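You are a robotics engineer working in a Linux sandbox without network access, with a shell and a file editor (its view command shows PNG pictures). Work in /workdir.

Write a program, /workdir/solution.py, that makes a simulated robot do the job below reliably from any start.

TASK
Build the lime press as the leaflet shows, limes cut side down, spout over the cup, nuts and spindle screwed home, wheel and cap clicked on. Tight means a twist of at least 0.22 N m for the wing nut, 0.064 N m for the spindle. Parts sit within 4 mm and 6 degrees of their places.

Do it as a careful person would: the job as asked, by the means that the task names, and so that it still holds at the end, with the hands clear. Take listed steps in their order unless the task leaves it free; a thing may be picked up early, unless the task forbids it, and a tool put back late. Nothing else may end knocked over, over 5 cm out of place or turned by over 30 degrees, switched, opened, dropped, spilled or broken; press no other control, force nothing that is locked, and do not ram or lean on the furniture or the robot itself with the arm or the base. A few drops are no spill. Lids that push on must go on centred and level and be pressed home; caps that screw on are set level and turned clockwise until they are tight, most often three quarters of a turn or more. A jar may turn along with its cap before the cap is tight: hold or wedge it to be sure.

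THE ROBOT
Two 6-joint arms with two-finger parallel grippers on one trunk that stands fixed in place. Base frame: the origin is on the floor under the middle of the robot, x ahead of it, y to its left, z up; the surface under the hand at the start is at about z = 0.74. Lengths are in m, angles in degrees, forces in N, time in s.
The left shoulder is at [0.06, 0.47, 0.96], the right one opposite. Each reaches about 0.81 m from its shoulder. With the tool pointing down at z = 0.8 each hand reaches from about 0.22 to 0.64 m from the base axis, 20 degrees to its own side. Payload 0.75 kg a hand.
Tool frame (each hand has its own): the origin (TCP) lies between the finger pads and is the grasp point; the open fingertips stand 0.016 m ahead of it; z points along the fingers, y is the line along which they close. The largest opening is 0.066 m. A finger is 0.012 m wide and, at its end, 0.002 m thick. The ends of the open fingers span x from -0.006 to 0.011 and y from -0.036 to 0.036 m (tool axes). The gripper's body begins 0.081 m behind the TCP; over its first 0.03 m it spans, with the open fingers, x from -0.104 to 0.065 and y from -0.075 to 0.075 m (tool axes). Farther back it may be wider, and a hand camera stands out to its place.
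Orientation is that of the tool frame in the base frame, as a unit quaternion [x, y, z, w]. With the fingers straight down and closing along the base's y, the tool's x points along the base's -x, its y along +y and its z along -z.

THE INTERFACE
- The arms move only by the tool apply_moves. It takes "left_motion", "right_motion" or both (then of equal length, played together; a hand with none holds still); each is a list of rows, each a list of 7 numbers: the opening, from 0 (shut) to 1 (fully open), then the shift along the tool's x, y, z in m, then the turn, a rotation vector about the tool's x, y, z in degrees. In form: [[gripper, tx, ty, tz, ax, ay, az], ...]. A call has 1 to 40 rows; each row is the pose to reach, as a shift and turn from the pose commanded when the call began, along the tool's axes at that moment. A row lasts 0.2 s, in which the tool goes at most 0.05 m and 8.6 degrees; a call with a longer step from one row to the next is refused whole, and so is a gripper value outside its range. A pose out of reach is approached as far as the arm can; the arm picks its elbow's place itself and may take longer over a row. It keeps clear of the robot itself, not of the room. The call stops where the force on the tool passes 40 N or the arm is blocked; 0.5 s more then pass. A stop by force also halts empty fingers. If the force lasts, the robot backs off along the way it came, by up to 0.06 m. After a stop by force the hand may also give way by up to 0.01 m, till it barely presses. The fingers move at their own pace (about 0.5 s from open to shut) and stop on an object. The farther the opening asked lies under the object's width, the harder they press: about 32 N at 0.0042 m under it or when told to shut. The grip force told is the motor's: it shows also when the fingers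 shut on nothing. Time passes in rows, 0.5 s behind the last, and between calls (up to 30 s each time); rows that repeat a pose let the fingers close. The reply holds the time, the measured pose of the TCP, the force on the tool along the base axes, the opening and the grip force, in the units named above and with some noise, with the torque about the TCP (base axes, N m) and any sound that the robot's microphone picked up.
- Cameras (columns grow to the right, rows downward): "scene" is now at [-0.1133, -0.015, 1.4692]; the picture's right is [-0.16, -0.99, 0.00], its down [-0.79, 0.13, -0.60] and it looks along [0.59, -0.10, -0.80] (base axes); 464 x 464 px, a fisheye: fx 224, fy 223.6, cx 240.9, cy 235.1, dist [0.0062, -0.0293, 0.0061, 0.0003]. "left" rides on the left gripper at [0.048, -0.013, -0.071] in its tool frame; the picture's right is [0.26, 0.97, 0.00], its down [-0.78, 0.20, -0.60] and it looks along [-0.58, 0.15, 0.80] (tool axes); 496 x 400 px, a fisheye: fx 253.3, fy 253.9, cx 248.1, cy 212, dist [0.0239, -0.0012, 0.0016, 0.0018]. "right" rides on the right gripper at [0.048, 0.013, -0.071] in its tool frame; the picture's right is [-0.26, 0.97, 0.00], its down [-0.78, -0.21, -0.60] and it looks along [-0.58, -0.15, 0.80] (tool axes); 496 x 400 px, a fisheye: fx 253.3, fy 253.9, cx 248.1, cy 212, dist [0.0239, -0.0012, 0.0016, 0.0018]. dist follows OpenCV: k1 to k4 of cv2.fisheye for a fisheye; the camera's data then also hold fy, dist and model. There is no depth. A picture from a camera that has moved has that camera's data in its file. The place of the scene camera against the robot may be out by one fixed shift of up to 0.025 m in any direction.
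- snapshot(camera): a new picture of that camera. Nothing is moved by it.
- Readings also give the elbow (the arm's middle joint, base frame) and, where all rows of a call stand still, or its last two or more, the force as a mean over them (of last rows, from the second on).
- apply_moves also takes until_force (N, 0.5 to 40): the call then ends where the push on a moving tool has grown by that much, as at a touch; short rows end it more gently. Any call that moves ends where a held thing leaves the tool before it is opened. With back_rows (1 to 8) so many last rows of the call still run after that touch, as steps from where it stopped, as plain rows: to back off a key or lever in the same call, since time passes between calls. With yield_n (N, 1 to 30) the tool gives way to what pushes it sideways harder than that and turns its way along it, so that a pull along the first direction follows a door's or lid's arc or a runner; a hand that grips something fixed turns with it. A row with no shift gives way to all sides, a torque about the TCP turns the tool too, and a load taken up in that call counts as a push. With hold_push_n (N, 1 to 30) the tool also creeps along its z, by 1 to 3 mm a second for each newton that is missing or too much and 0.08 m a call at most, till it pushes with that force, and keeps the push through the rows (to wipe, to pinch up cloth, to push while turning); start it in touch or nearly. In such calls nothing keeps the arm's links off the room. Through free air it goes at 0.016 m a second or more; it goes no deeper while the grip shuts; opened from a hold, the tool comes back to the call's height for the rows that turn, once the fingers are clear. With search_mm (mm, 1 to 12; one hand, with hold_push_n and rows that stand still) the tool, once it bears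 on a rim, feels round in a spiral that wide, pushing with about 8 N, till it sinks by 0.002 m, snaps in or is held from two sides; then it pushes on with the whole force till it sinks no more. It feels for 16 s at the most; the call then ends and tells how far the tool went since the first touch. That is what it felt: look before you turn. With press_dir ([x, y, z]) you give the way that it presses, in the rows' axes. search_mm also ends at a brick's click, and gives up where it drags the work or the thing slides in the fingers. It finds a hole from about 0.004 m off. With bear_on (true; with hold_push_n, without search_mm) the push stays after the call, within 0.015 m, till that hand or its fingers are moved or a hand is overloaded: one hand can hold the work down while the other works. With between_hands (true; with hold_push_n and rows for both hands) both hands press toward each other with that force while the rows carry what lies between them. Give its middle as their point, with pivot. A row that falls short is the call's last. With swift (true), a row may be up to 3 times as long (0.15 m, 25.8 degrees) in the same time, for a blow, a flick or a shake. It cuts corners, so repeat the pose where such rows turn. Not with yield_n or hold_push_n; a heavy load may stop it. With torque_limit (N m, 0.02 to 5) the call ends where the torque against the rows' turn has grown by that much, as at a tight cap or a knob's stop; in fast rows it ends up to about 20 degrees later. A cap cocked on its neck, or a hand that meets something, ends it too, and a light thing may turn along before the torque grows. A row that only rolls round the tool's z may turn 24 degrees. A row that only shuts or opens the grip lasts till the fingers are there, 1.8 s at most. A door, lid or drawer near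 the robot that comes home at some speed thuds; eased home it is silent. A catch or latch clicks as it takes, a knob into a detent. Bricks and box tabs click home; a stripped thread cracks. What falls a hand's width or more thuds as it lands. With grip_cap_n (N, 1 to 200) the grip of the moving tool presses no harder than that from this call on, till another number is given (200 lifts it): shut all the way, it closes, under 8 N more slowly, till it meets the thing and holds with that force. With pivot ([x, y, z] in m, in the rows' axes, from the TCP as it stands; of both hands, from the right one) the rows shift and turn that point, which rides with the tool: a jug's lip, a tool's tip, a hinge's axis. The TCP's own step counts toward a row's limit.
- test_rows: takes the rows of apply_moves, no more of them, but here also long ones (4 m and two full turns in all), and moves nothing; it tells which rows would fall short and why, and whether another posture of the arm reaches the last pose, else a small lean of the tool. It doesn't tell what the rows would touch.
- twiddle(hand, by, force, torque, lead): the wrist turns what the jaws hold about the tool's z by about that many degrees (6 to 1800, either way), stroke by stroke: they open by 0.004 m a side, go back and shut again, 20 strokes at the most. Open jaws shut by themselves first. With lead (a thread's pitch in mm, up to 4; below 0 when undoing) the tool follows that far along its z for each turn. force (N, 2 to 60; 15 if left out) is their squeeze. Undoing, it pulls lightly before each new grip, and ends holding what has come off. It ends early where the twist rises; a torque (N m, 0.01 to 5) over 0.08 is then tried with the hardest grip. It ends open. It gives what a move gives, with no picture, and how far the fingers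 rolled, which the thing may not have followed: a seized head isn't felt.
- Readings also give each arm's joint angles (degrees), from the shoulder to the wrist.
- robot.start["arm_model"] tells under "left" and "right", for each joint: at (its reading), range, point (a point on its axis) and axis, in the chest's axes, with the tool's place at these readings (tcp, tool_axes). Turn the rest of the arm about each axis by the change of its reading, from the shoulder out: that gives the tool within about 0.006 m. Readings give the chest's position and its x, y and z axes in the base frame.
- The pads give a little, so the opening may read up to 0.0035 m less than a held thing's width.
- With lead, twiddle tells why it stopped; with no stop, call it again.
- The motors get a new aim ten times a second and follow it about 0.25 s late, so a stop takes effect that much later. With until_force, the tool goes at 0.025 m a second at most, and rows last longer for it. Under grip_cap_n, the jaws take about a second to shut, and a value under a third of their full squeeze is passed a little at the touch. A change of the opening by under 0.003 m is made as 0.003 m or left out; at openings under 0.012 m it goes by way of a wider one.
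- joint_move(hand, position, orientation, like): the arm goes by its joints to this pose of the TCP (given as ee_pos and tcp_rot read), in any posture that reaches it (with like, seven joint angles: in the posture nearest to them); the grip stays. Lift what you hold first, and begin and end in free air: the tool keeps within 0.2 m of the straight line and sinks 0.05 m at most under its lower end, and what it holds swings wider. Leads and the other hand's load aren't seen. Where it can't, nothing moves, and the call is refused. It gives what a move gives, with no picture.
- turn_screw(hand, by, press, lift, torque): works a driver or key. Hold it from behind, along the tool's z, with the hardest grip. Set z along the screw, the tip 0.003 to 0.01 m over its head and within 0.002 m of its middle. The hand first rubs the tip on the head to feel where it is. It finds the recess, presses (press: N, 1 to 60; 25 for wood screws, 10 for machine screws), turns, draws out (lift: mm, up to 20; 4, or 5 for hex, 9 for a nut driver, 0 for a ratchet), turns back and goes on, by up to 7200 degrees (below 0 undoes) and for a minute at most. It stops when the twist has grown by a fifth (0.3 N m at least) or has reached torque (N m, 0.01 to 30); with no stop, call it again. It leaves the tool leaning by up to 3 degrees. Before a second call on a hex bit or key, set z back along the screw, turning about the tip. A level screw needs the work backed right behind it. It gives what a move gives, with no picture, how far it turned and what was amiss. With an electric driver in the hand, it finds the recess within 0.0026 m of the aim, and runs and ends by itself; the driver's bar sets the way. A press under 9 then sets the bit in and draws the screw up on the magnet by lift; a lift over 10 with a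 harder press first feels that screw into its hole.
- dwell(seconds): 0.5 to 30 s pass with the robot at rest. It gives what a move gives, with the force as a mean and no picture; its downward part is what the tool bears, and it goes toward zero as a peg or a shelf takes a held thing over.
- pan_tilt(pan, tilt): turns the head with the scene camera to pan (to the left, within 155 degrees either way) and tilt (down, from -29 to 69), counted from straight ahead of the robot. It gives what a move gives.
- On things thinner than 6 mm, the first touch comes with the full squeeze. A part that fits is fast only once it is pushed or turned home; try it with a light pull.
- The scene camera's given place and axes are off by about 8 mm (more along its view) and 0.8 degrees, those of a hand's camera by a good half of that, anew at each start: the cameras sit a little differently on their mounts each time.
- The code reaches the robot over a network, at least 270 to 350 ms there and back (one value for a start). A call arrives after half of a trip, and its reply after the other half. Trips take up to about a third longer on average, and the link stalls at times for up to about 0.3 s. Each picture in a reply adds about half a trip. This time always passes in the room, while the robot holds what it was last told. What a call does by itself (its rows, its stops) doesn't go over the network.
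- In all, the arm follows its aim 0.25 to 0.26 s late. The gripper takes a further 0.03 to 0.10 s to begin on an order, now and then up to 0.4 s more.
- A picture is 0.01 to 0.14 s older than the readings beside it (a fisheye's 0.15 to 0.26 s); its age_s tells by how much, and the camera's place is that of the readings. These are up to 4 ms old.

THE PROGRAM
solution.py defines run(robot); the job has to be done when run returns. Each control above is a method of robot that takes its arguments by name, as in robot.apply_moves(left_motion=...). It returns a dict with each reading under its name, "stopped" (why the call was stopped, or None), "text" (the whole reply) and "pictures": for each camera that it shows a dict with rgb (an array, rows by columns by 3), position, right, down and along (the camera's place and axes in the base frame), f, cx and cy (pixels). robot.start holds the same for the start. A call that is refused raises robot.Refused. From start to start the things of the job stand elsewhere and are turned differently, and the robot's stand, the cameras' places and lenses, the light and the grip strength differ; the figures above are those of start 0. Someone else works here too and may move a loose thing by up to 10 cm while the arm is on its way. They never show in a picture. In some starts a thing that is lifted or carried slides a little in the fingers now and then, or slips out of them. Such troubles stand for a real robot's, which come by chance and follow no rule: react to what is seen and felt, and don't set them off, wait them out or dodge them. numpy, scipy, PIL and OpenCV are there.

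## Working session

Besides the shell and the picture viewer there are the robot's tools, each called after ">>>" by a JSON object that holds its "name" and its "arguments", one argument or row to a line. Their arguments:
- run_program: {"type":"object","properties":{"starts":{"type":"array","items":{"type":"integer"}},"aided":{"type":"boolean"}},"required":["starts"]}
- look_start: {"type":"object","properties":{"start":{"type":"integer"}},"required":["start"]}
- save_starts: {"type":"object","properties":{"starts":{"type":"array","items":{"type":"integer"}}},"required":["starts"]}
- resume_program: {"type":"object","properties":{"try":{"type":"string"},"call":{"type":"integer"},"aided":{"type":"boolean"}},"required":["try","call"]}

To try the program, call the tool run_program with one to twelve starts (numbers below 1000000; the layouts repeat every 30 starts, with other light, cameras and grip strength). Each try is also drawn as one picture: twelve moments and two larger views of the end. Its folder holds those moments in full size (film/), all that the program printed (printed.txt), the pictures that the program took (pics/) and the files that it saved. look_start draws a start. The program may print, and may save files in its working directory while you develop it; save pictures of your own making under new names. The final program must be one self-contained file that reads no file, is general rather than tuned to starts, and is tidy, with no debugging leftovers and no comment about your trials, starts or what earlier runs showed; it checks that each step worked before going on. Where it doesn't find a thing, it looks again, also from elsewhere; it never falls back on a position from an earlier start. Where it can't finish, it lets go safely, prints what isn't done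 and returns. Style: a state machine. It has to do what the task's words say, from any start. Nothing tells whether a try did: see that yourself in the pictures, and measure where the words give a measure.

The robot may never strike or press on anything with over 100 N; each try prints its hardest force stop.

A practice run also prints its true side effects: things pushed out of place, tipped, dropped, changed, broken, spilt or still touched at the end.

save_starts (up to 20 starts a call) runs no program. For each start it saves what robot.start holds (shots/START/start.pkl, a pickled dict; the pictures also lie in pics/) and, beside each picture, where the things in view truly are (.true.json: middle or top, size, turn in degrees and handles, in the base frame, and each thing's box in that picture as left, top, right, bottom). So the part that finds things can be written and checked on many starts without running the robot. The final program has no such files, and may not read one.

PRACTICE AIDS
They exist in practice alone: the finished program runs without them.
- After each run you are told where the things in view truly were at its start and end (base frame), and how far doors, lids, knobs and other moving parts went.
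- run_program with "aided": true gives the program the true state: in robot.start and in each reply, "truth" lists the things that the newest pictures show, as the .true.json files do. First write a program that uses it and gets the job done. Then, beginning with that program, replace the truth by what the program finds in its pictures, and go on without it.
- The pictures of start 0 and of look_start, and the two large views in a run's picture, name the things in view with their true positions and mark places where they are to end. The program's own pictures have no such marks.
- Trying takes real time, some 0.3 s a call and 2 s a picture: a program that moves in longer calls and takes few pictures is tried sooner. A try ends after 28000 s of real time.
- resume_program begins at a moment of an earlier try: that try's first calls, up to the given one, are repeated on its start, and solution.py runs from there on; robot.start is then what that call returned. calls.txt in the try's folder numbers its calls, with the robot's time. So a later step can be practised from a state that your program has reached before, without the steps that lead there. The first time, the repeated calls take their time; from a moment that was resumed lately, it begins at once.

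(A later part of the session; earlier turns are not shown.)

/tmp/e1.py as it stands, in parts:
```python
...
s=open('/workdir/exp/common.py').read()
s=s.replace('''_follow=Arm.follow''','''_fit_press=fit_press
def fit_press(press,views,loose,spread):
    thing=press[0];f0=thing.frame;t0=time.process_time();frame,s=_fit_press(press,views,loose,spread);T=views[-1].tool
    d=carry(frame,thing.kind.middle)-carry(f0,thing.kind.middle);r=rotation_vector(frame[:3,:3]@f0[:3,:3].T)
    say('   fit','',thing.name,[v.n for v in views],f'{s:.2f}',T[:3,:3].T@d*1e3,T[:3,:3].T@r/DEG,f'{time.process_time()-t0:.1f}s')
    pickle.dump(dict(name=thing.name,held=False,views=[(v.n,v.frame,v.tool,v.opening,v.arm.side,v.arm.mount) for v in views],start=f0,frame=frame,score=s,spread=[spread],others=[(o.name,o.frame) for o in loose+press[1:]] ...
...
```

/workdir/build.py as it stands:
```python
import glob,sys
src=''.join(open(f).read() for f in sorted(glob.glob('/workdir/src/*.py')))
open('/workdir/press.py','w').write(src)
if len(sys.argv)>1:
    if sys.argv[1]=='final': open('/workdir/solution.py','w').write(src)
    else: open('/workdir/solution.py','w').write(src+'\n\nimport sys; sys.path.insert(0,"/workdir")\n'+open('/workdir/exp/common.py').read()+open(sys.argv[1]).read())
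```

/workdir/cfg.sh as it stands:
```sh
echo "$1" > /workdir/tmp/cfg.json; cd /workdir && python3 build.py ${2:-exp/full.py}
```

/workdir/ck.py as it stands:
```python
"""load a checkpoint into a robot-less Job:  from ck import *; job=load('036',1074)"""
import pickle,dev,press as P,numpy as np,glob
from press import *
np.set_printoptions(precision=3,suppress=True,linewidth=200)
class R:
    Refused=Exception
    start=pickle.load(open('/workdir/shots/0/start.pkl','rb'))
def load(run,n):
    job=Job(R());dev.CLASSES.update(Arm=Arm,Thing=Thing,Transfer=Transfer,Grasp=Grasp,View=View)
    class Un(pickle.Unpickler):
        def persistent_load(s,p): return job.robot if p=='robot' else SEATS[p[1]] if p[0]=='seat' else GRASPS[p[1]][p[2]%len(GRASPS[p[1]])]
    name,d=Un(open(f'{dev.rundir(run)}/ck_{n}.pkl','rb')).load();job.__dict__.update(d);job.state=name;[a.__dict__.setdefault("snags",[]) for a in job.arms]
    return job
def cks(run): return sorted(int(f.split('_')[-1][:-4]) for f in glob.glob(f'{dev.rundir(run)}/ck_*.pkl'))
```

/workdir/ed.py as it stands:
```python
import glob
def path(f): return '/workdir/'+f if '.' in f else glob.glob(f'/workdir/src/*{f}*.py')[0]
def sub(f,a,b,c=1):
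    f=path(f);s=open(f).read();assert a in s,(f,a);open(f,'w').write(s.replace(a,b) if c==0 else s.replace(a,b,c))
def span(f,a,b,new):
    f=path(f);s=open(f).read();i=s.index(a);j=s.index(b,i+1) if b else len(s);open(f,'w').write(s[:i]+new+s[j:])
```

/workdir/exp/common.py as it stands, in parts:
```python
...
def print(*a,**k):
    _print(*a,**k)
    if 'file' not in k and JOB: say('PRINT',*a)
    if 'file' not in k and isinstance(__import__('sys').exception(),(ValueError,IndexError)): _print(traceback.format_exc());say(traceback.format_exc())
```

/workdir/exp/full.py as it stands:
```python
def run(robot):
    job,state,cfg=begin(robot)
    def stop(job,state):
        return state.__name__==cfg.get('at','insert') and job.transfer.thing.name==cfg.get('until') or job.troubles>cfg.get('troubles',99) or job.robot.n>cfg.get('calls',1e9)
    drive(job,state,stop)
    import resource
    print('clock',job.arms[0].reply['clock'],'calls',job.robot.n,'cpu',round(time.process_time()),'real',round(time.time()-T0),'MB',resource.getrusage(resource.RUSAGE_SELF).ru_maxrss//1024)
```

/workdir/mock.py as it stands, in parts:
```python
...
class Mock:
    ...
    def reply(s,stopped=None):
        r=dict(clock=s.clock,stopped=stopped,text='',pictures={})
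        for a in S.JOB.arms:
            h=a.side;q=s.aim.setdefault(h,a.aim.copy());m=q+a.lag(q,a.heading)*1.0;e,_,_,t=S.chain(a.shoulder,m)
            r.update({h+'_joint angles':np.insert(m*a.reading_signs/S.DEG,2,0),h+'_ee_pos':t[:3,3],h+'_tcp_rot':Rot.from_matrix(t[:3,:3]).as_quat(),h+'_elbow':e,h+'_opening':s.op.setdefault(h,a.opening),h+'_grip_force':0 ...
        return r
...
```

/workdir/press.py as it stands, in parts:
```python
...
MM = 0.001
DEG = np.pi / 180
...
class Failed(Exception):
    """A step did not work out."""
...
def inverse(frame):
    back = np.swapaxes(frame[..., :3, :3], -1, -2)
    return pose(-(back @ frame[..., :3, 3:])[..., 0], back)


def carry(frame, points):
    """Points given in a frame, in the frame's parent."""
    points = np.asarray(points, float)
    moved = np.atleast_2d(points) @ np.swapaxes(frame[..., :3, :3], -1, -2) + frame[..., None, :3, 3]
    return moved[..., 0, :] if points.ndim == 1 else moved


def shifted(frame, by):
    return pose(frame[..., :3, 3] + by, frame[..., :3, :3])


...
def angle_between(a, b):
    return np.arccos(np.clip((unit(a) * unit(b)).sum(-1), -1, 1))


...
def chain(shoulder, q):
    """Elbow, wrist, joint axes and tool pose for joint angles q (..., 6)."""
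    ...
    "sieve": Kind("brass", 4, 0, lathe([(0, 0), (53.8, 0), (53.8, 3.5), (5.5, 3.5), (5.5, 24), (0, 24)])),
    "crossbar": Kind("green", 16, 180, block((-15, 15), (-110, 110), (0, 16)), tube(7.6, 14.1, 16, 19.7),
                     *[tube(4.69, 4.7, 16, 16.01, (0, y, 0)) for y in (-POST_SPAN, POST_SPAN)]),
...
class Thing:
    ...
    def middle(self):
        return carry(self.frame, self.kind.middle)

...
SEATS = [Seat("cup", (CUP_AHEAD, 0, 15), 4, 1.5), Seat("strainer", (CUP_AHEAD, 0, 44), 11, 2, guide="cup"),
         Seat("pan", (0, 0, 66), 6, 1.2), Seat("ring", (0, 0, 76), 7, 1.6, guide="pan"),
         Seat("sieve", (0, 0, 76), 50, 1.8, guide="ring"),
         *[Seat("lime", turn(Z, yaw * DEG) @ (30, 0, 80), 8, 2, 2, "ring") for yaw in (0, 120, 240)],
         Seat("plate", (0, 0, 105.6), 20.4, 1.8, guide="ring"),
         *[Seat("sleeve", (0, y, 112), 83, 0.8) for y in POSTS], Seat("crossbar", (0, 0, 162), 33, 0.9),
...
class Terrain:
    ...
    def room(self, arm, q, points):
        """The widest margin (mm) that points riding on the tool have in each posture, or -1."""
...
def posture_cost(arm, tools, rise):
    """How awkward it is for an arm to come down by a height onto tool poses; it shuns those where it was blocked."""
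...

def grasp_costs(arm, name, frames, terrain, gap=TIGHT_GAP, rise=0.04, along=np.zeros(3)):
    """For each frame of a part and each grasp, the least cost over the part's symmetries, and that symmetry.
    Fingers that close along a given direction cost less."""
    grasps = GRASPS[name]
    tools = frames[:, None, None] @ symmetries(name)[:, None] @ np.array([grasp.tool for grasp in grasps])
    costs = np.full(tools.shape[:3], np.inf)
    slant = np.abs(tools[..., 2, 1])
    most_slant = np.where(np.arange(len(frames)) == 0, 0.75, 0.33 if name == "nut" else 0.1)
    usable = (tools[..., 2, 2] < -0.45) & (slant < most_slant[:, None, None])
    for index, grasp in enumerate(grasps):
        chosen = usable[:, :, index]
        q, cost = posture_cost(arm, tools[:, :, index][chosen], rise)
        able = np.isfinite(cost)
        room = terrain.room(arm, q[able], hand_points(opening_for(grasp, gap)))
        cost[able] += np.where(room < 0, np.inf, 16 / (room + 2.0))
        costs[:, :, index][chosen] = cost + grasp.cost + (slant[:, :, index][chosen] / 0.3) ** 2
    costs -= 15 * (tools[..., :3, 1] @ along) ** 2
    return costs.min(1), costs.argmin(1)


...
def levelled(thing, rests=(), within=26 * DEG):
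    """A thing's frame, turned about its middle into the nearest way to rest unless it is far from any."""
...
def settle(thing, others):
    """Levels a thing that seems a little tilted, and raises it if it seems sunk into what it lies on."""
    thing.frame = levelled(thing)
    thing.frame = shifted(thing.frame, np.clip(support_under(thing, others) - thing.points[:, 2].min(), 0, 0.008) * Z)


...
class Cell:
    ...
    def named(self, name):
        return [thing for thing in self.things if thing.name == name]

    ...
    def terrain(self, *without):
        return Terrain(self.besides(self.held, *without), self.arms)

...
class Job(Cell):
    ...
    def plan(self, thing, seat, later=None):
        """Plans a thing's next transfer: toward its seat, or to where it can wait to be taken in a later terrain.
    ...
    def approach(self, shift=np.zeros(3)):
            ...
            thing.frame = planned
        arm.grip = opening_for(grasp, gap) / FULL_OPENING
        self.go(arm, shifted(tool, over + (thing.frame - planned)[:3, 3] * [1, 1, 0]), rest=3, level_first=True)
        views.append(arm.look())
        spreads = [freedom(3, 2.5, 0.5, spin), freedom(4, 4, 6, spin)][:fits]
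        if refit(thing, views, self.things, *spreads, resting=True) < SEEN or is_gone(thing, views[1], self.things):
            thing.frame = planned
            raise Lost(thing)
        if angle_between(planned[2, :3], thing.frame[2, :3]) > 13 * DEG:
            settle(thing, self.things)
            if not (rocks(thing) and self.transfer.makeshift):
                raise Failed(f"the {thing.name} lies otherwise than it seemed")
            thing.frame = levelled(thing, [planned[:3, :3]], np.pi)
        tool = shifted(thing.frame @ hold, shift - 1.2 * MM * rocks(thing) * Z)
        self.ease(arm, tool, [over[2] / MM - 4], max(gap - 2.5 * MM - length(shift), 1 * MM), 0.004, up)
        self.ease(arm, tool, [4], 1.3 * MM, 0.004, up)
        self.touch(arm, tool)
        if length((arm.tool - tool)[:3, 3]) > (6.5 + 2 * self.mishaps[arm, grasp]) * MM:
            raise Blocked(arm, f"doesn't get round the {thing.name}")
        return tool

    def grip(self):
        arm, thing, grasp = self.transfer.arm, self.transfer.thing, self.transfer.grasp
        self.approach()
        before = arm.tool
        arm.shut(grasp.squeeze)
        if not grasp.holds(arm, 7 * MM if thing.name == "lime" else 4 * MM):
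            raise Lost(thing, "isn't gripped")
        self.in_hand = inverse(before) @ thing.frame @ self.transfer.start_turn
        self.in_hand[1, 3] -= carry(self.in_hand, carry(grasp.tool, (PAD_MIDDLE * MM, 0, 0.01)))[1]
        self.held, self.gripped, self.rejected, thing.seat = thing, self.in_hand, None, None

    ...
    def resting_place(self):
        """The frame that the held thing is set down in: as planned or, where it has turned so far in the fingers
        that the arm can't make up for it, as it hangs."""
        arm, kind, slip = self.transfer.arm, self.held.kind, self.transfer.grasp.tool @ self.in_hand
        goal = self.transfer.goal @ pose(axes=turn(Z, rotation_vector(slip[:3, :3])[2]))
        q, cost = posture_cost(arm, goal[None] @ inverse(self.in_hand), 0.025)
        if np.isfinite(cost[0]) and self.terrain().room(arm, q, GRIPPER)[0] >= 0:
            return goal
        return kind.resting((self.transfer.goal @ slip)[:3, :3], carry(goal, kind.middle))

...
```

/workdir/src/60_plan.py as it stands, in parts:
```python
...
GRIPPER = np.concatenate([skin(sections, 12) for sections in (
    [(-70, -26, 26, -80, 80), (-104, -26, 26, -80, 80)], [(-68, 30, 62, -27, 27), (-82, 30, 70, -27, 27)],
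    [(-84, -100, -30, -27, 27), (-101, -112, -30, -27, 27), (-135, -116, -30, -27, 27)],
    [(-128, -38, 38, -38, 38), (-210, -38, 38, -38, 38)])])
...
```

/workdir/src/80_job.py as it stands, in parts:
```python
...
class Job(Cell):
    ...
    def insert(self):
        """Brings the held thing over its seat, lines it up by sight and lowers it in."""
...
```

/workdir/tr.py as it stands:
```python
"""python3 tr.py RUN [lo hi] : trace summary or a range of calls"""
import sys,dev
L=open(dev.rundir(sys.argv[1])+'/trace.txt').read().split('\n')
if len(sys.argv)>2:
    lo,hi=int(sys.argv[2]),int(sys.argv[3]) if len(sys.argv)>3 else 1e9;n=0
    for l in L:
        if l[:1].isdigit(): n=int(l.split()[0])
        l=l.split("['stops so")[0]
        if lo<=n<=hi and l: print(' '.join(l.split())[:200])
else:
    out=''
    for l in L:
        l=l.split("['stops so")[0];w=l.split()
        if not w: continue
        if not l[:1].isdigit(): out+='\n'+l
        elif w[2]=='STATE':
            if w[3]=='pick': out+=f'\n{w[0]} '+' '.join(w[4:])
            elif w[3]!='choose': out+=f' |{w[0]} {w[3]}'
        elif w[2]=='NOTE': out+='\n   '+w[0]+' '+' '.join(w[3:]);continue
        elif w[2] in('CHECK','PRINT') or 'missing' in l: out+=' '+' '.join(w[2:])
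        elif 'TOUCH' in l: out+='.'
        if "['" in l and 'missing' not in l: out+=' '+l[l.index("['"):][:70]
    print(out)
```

```bash
cd /workdir; python3 tr.py 047.109 606 612 | cut -c1-420; python3 tr.py 047.109 | grep -A3 "^669" | cut -c1-300; python3 tr.py 047.81 1033 1064 | cut -c1-260 | grep -v "^ *[0-9]* *set" | head -70
```

```text
606 1408s/1264 fit nut [604, 606] 0.42 [-0.7 -0.4 0.7] [ 0.8 -0. -0.9] 0.3s
606 1408s/1266 PRINT pick: the nut lies otherwise than it seemed
606 1408s/1266 STATE recover right nut stage w10 lean50
607 1411s/1267 r 4 [ 232.1 -218.7 816.5] err [ 0.1 -0.4 -0.5] [ 0. 0.1 -0.3] F [ 4.2 4.7 -5.4] op23.6
607 1411s/1267 STATE choose
607 1411s/1279 STATE pick right nut stage w10 lean56
608 1419s/1281 r 7 [ 236.1 -224.2 803. ] err [-0.9 -1.3 1.5] [ 0.4 0.1 -0. ] F [-0.3 -0.9 3.1] op66.1
609 1419s/1282 fit nut [609] 0.44 [0. 0.2 0.2] [ 0.1 -0. -0.1] 0.2s
610 1421s/1283 r 3 [ 211.8 -238.8 788. ] err [ 8.4 2.1 -14.3] [ 0.1 -0.2 -0. ] F [ 5.6 2.9 -4.5] op24.1 out of reach
610 1421s/1283 PRINT pick: the right hand was stopped: out of reach
610 1421s/1283 STATE recover right nut stage w10 lean56
611 1423s/1283 r 4 [ 217.9 -234.9 833.1] err [ 1.5 -1. -1.5] [-0.4 0.2 -0.5] F [-0.2 0.7 -7. ] op24.1
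611 1423s/1283 STATE choose
611 1423s/1283 STATE review
669 right nut stage w10 lean56 PRINT pick: the right hand was stopped: out of reach |673 recover |674 review
680 right nut stage w34 lean90. |690 put_down.
698 left nut stage w10 lean44. |708 put_down.
715 left nut seat w17 lean0. |724 insert... |734 screw |781 check CHECK nut [0.5 0.3 0.2] [ -0. -0.1 -24. ] True
1033 2515s/1936 fit base [1030, 1033] 0.45 [-0.2 0.5 0. ] [-0. -0. 0.] 0.5s
1033 2515s/1936 fit spindle [1030, 1033] 0.48 [-1.2 0.2 0.7] [ 0.1 -1.5 -0. ] 0.1s
1033 2515s/1936 CHECK spindle [-1.7 -1.5 -0.7] [ -1.7 -0. -112.8] True
1033 2515s/1936 STATE choose
1033 2515s/1937 STATE pick right wheel stage w56 lean20
1034 2520s/1938 l 12 [ 300. 400. 1030.] err [ 0.6 0.2 -1.2] [ 0.1 -0.7 0. ] F [ 5.9 -2. 2.9] op65.8
1035 2527s/1940 r 24 [ 637. -415. 800.3] err [ 0.3 -0.7 1.6] [0.3 0. 0. ] F [0.4 0.4 3.5] op65.6
1036 2527s/1940 fit wheel [1036] 0.48 [ 0.2 -0.3 -5.2] [ 5.8 11.7 -2.1] 0.1s
1037 2530s/1941 r 3 [ 648.4 -388.2 785.3] err [5. 2.2 2.8] [ 0.3 0.3 -0.6] F [-9.5 -1.9 3.1] op65.6
1038 2530s/1942 fit wheel [1036, 1038] 0.50 [ 0.2 -0.1 -0.6] [ 0.1 0.4 -0. ] 0.1s
1038 2530s/1942 PRINT pick: the wheel lies otherwise than it seemed
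1038 2530s/1942 STATE recover right wheel stage w56 lean20
1039 2532s/1942 r 4 [ 646.3 -384.4 810.9] err [1.5 0.6 3.8] [-0. 0.2 -0.4] F [ 1.8 -0.1 -5.8] op65.6
1039 2532s/1943 STATE choose
1039 2532s/1944 STATE pick right wheel stage w56 lean10
1040 2537s/1946 r 13 [ 644. -359.2 806.3] err [ 1.1 -0.6 0.1] [-0. -0.2 -0.4] F [1.6 0.1 3.2] op65.6
1041 2537s/1946 fit wheel [1041] 0.50 [ 0.1 -0.3 0. ] [-3.9 12.4 0.7] 0.1s
1042 2540s/1947 r 3 [ 650. -388.4 791.3] err [ 1.6 -1.4 2. ] [ 0.1 0.1 -0.2] F [-9.2 -0.6 2.1] op65.6
1043 2540s/1948 fit wheel [1041, 1043] 0.51 [ 0.1 0.3 -0.7] [-0.1 0.6 -0. ] 0.1s
1043 2540s/1948 PRINT pick: the wheel lies otherwise than it seemed
1043 2540s/1948 STATE recover right wheel stage w56 lean10
1044 2542s/1948 r 4 [ 649.1 -390.1 819. ] err [1.1 0.5 4. ] [-0.2 0.2 -0. ] F [ 2.7 0.4 -5.7] op65.6
1044 2542s/1948 STATE choose
1044 2542s/1949 STATE pick right wheel stage w56 lean10
1045 2551s/1951 r 30 [ 660.8 -417.1 806.9] err [-1.3 -0.3 0.5] [ 0.1 -0.1 -0. ] F [ 1.4 -0.3 2. ] op65.6
1046 2551s/1952 fit wheel [1046] 0.47 [0.3 1.2 0.3] [ 5.3 -8.7 0.9] 0.1s
1047 2553s/1953 r 3 [ 645.4 -391.9 791.9] err [ 1.3 -1.9 -0.3] [ 0.1 0.2 -0.4] F [-0.2 -0.4 3.1] op65.6
1048 2553s/1953 fit wheel [1046, 1048] 0.51 [-0.2 -0.2 0.3] [ 1.1 -1.7 0.2] 0.1s
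1048 2553s/1953 PRINT pick: the right arm can't reach
1048 2553s/1953 STATE recover right wheel stage w56 lean10
1049 2556s/1954 r 4 [ 645.5 -389.7 822.5] err [-0.7 -0.3 4.2] [ 0.1 -0.4 0.1] F [ 2.3 0.2 -4.4] op65.6
1049 2556s/1954 STATE choose
1049 2556s/1955 STATE pick right wheel stage w56 lean20
1050 2559s/1956 r 5 [ 625. -372.8 805.6] err [-0.8 -0. 0.7] [0. 0.1 0.1] F [1.2 0.4 4.2] op65.6
1051 2559s/1956 fit wheel [1051] 0.47 [-0.1 0.4 1. ] [ 6.8 -7.6 2.5] 0.1s
1052 2562s/1957 r 3 [ 645.1 -394.2 790.6] err [-2.5 1.2 0.2] [-0. -0.3 0.1] F [-3. 0.5 2.6] op65.6
1053 2562s/1958 fit wheel [1051, 1053] 0.49 [ 0. -0.1 -0.8] [ 1.6 -1.9 0.5] 0.1s
1053 2562s/1958 PRINT pick: the wheel lies otherwise than it seemed
1053 2562s/1958 STATE recover right wheel stage w56 lean20
1054 2564s/1958 r 4 [ 644.3 -396.7 819.5] err [0.7 1.1 2. ] [ 0. -0. 0.3] F [ 4.4 -0.3 -5.2] op65.6
1054 2564s/1958 STATE choose
1054 2564s/1959 STATE pick right wheel stage w56 lean30
1055 2572s/1961 r 28 [ 640.8 -361.2 804.2] err [-0.7 1.7 0.4] [-0. -0.1 -0.1] F [ 0.9 -0.7 3.8] op65.6
1056 2572s/1962 fit wheel [1056] 0.50 [0.2 0.8 0.1] [-3.3 12.8 1.9] 0.1s
1057 2575s/1962 r 4 [ 646.3 -389.4 789.2] err [-1.2 -0.1 0.3] [-0.1 -0.3 0.1] F [1.5 1.2 2.9] op65.6
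1058 2575s/1963 fit wheel [1056, 1058] 0.49 [ 0. -0.1 0.2] [-0.1 0. 0.1] 0.1s
1058 2575s/1963 PRINT pick: the wheel lies otherwise than it seemed
1058 2575s/1963 STATE recover right wheel stage w56 lean30
1059 2577s/1964 r 4 [ 647.4 -389.1 819.6] err [ 1.9 -0.4 2.7] [0.1 0.3 0.3] F [ 1.2 -0.4 -5.5] op65.6
1059 2577s/1964 STATE choose
1059 2577s/1965 STATE pick right wheel stage w56 lean30
1060 2585s/1967 r 27 [ 658.8 -358.7 803.8] err [ 0.2 -0.2 -0.5] [0.2 0.3 0.2] F [0.3 0.9 2.9] op65.6
1061 2585s/1968 fit wheel [1061] 0.38 [0.6 0. 0.2] [-0.3 -6.4 -0.1] 0.1s
1062 2588s/1968 r 5 [ 643.5 -384.6 788.8] err [ 1.4 0.2 -0.8] [0. 0. 0.3] F [0.4 1.2 3.2] op65.6
1063 2588s/1969 fit wheel [1061, 1063] 0.52 [-0.4 0.5 -0.5] [-3.8 -4.2 -2.8] 0.1s
1064 2590s/1970 r 3 [ 645.3 -385.3 786.5] err [ 0.6 -0.5 -1.2] [0.1 0.2 0.2] F [-10.8 -2.7 2.4] op65.6
```

```bash
cd /workdir; cat > /tmp/t32.py <<'E'
import sys; sys.path.insert(0,'/workdir')
from ck import *
np.set_printoptions(precision=3,suppress=True)
for n in (606,610,625,636,647,662,673):
    job=load('047.109',n);a=job.arms[1]
    el,wr,_,tool=chain(a.shoulder,a.q)
    pts=carry(tool,GRIPPER)
    print(n,(a.q/DEG).round(),'wrist',wr,'elbow',el,'tool',tool[:3,3],'z',tool[:3,2],'x',tool[:3,0],'minx',pts[pts[:,0].argmin()])
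    if n==610: print(a.reply['text'][:900])
E
python3 /tmp/t32.py; grep -l "out of reach" runs/04[4-7]*/printed.txt; for r in runs/04[4-7]*; do grep -c "stopped: out of reach" $r/printed.txt; done | tr '\n' ' '
```

```text
606 [ 33.  28. 123.  44.  59.  30.] wrist [ 0.345 -0.288  0.936] elbow [ 0.222 -0.366  1.198] tool [ 0.232 -0.219  0.786] z [-0.568  0.345 -0.747] x [-0.645  0.377  0.664] minx [ 0.214 -0.302  0.855]
610 [ 35.  19. 129.  39.  55.  69.] wrist [ 0.316 -0.291  0.968] elbow [ 0.188 -0.381  1.223] tool [ 0.218 -0.235  0.803] z [-0.492  0.28  -0.824] x [-0.319  0.823  0.47 ] minx [ 0.179 -0.273  0.898]
clock: 1421.3
left_ee_pos: [0.2928, 0.4016, 1.0304]
left_tcp_rot: [0.014, 1.0, -0.008, -0.009]
left_contact_force: [2.3, -1.0, -0.2]
left_moment: [0.02, 0.06, -0.01]
left_opening: 0.0661
left_grip_force: 0.0
left_joint angles: [15.4, -21.2, 0.0, 117.2, 1.1, 84.9, 13.7]
left_elbow: [0.009, 0.4842, 1.2612]
right_ee_pos: [0.2162, -0.2364, 0.7997]
right_tcp_rot: [0.503, 0.817, -0.027, -0.28]
right_contact_force: [5.6, 2.9, -4.5]
right_moment: [-0.05, 0.14, 0.11]
right_opening: 0.0241
right_grip_force: 0.1
right_joint angles: [36.3, 19.5, 0.0, 128.8, 36.3, 54.2, 72.0]
right_elbow: [0.1861, -0.3781, 1.2231]
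right hand out of reach, approached as far as the arm can: row 2 (row 2: the arm would meet the robot's body; short by 0.007 m and 0.0 degrees)
right joints allow a turn about the tool's z of: [100.0, -240.0]
chest position: [-0.0, -0.0, 0.9601]
chest axes: [[1.0, 0.0, 0.0], [0.0, 1.0, 0.0]
625 [ 28.  15. 132.  47.  64.  59.] wrist [ 0.324 -0.331  0.982] elbow [ 0.18  -0.407  1.234] tool [ 0.213 -0.24   0.843] z [-0.554  0.458 -0.696] x [-0.211  0.731  0.649] minx [ 0.182 -0.293  0.933]
636 [ 31.  22. 130.  46.  57.  60.] wrist [ 0.325 -0.311  0.952] elbow [ 0.203 -0.384  1.216] tool [ 0.218 -0.235  0.801] z [-0.534  0.38  -0.756] x [-0.259  0.777  0.573] minx [ 0.185 -0.282  0.894]
647 [  28.   14.  133.   48.   64. -119.] wrist [ 0.319 -0.331  0.987] elbow [ 0.174 -0.409  1.237] tool [ 0.209 -0.239  0.848] z [-0.55   0.462 -0.696] x [ 0.195 -0.739 -0.645] minx [ 0.177 -0.291  0.938]
662 [ 28.  24. 130.  50.  60.  53.] wrist [ 0.33  -0.327  0.94 ] elbow [ 0.215 -0.388  1.21 ] tool [ 0.218 -0.237  0.802] z [-0.56   0.452 -0.694] x [-0.213  0.731  0.648] minx [ 0.188 -0.29   0.892]
673 [ 35.  12. 130.  36.  61.  74.] wrist [ 0.311 -0.295  1.008] elbow [ 0.157 -0.402  1.242] tool [ 0.212 -0.239  0.844] z [-0.493  0.283 -0.823] x [-0.314  0.824  0.471] minx [ 0.174 -0.276  0.939]
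runs/044_start79/printed.txt
runs/047_start109/printed.txt
0 0 0 0 0 0 0 3 0 0 0 0 0 0 0 0 0 0 0 0 0 0 0 0 0 0 0 0 0 0 0 6 0 0 0 0 0 0 0 
```

```bash
cd /workdir; python3 - <<'E'
from ed import *
span('80_job','''        if angle_between(planned[2, :3], thing.frame[2, :3]) > 13 * DEG:''','''        tool = shifted(thing.frame @ hold, shift - 1.2''','''        self.reconcile(thing, planned, hold, terrain)
''')
sub('80_job','''    def grip(self):
''','''    def reconcile(self, thing, planned, hold, terrain):
        """Checks that a thing, seen from near by, lies as planned. A slant is followed if the arm can."""
        def differs():
            return angle_between(planned[2, :3], thing.frame[2, :3]) > 13 * DEG

        if self.transfer.makeshift and differs():
            thing.frame = levelled(thing, [planned[:3, :3]], np.pi)
        seen, slanted = thing.frame, differs()
        settle(thing, self.things)
        if slanted and differs():
            raise Failed(f"the {thing.name} lies otherwise than it seemed")
        if attainable(self.transfer.arm, seen @ hold, terrain):
            thing.frame = seen

    def grip(self):
''')
sub('80_job','''        q, cost = posture_cost(arm, goal[None] @ inverse(self.in_hand), 0.025)
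        if np.isfinite(cost[0]) and self.terrain().room(arm, q, GRIPPER)[0] >= 0:
''','''        if attainable(arm, goal @ inverse(self.in_hand), self.terrain()):
''')
sub('60_plan','''def grasp_costs(arm''','''def attainable(arm, tool, terrain):
    """Whether an arm can come down onto a tool pose with the gripper's body clear."""
    q, cost = posture_cost(arm, tool[None], 0.025)
    return np.isfinite(cost[0]) and terrain.room(arm, q, GRIPPER)[0] >= 0


def grasp_costs(arm''')
E
python3 build.py; awk 'length>120' src/*; cat > /tmp/t33.py <<'E'
import sys,time; sys.path.insert(0,'/workdir')
from ck import *
import press
for run,n,name in (('047.107',473,'crossbar'),('047.100',570,'nut'),('047.100',625,'nut')):
    job=load(run,n)
    things=[t for t in job.named(name) if not t.seat]
    seat=next(s for s in SEATS if s.name==name)
    for t in things:
        t0=time.time()
        try:
            st=job.plan(t,seat);tr=job.transfer
            print(run,n,t.middle.round(3),'->',tr.thing.name,tr.arm.side,round(tr.grasp.width/MM),tr.makeshift,None if tr.goal is None else tr.goal[:3,3].round(3),round(time.time()-t0,1))
        except Exception as e: print(run,n,repr(e))
for n in (646,647):
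    job=load('047.106',n);print(n,job.held.name)
    g=job.resting_place();print(g.round(3), attainable(job.transfer.arm,g@inverse(job.in_hand),job.terrain()))
E
python3 /tmp/t33.py
```

```text
047.107 473 [ 0.4   -0.166  0.75 ] -> spindle right 14 False [ 0.334 -0.099  0.75 ] 5.8
047.100 570 [0.278 0.025 0.749] -> nut left 39 False [ 0.271 -0.005  0.74 ] 5.1
047.100 570 [ 0.592 -0.005  0.757] -> nut right 34 True [ 0.425 -0.075  0.748] 10.8
047.100 625 [0.278 0.025 0.749] -> nut left 39 False [ 0.271 -0.005  0.74 ] 4.7
047.100 625 [ 0.592 -0.003  0.756] -> nut right 34 True [ 0.425 -0.075  0.748] 8.1
646 nut
[[-0.029  1.    -0.011  0.271]
 [ 0.467  0.024  0.884  0.075]
 [ 0.884  0.021 -0.467  0.753]
 [ 0.     0.     0.     1.   ]] True
647 nut
[[-0.419  0.479 -0.771  0.26 ]
 [ 0.208  0.877  0.432 -0.   ]
 [ 0.884  0.021 -0.467  0.753]
 [ 0.     0.     0.     1.   ]] True
```

```bash
cd /workdir; bash cfg.sh '{"troubles":6,"resume":["046.70",650],"state":"choose","set":{"suspect":null}}'; timeout 500 python3 mock.py | tail -3; python3 tr.py mock | cut -c1-250 | tail -14; bash cfg.sh '{"troubles":14}'; cp -r src tmp/src_048
```

```text
the press is built; the cap may not be quite home
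clock 765.100000000003 calls 1050 cpu 56 real 55 MB 290

650 right nut stage w34 lean119. |660 put_down.
667 left nut stage w39 lean55. |677 put_down.
685 right nut stage w39 lean46. |695 put_down.
702 left nut seat w17 lean0. |712 insert..... |725 screw |743 check CHECK nut [-0. -0. 0.] [ -0.2 -0. -63.4] True
748 left nut seat w17 lean0. |757 insert..... |769 screw |794 check CHECK nut [0. 0. 0.] [ 0.2 0.1 -85.6] True |799 centre
803 right spindle stage w28 lean70. |813 put_down.
820 left spindle seat w28 lean40. |830 insert............. |850 regrip. |860 screw |869 check CHECK spindle [0.1 0.1 0. ] [ 0.2 -0. -34.8] True
874 right wheel stage w56 lean0. |884 put_down.
891 left wheel seat w56 lean0. |901 insert.. |910 click |913 check CHECK wheel [-0. -0. 0.] [-0.2 0.1 0. ] True
917 right cap stage w18 lean0. |927 put_down.
934 left cap seat w18 lean0. |944 insert.. |953 click.. |959 press.... |969 check CHECK cap [-0. -0. 0.] [-0.2 0.1 0. ] False
973 left cap seat w18 lean0. |982 insert.. |991 click.. |997 press.... |1007 check CHECK cap [-0. -0. 0.] [-0.2 0.1 0. ] False
1011 left cap seat w18 lean0. |1020 insert.. |1029 click.. |1035 press.... |1045 check CHECK cap [-0. -0. 0.] [-0.2 0.1 0. ] True |1049 finish |1050 report PRINT the press is built the cap may not be quite home PRINT clock 765.100000000003 calls 1050
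```

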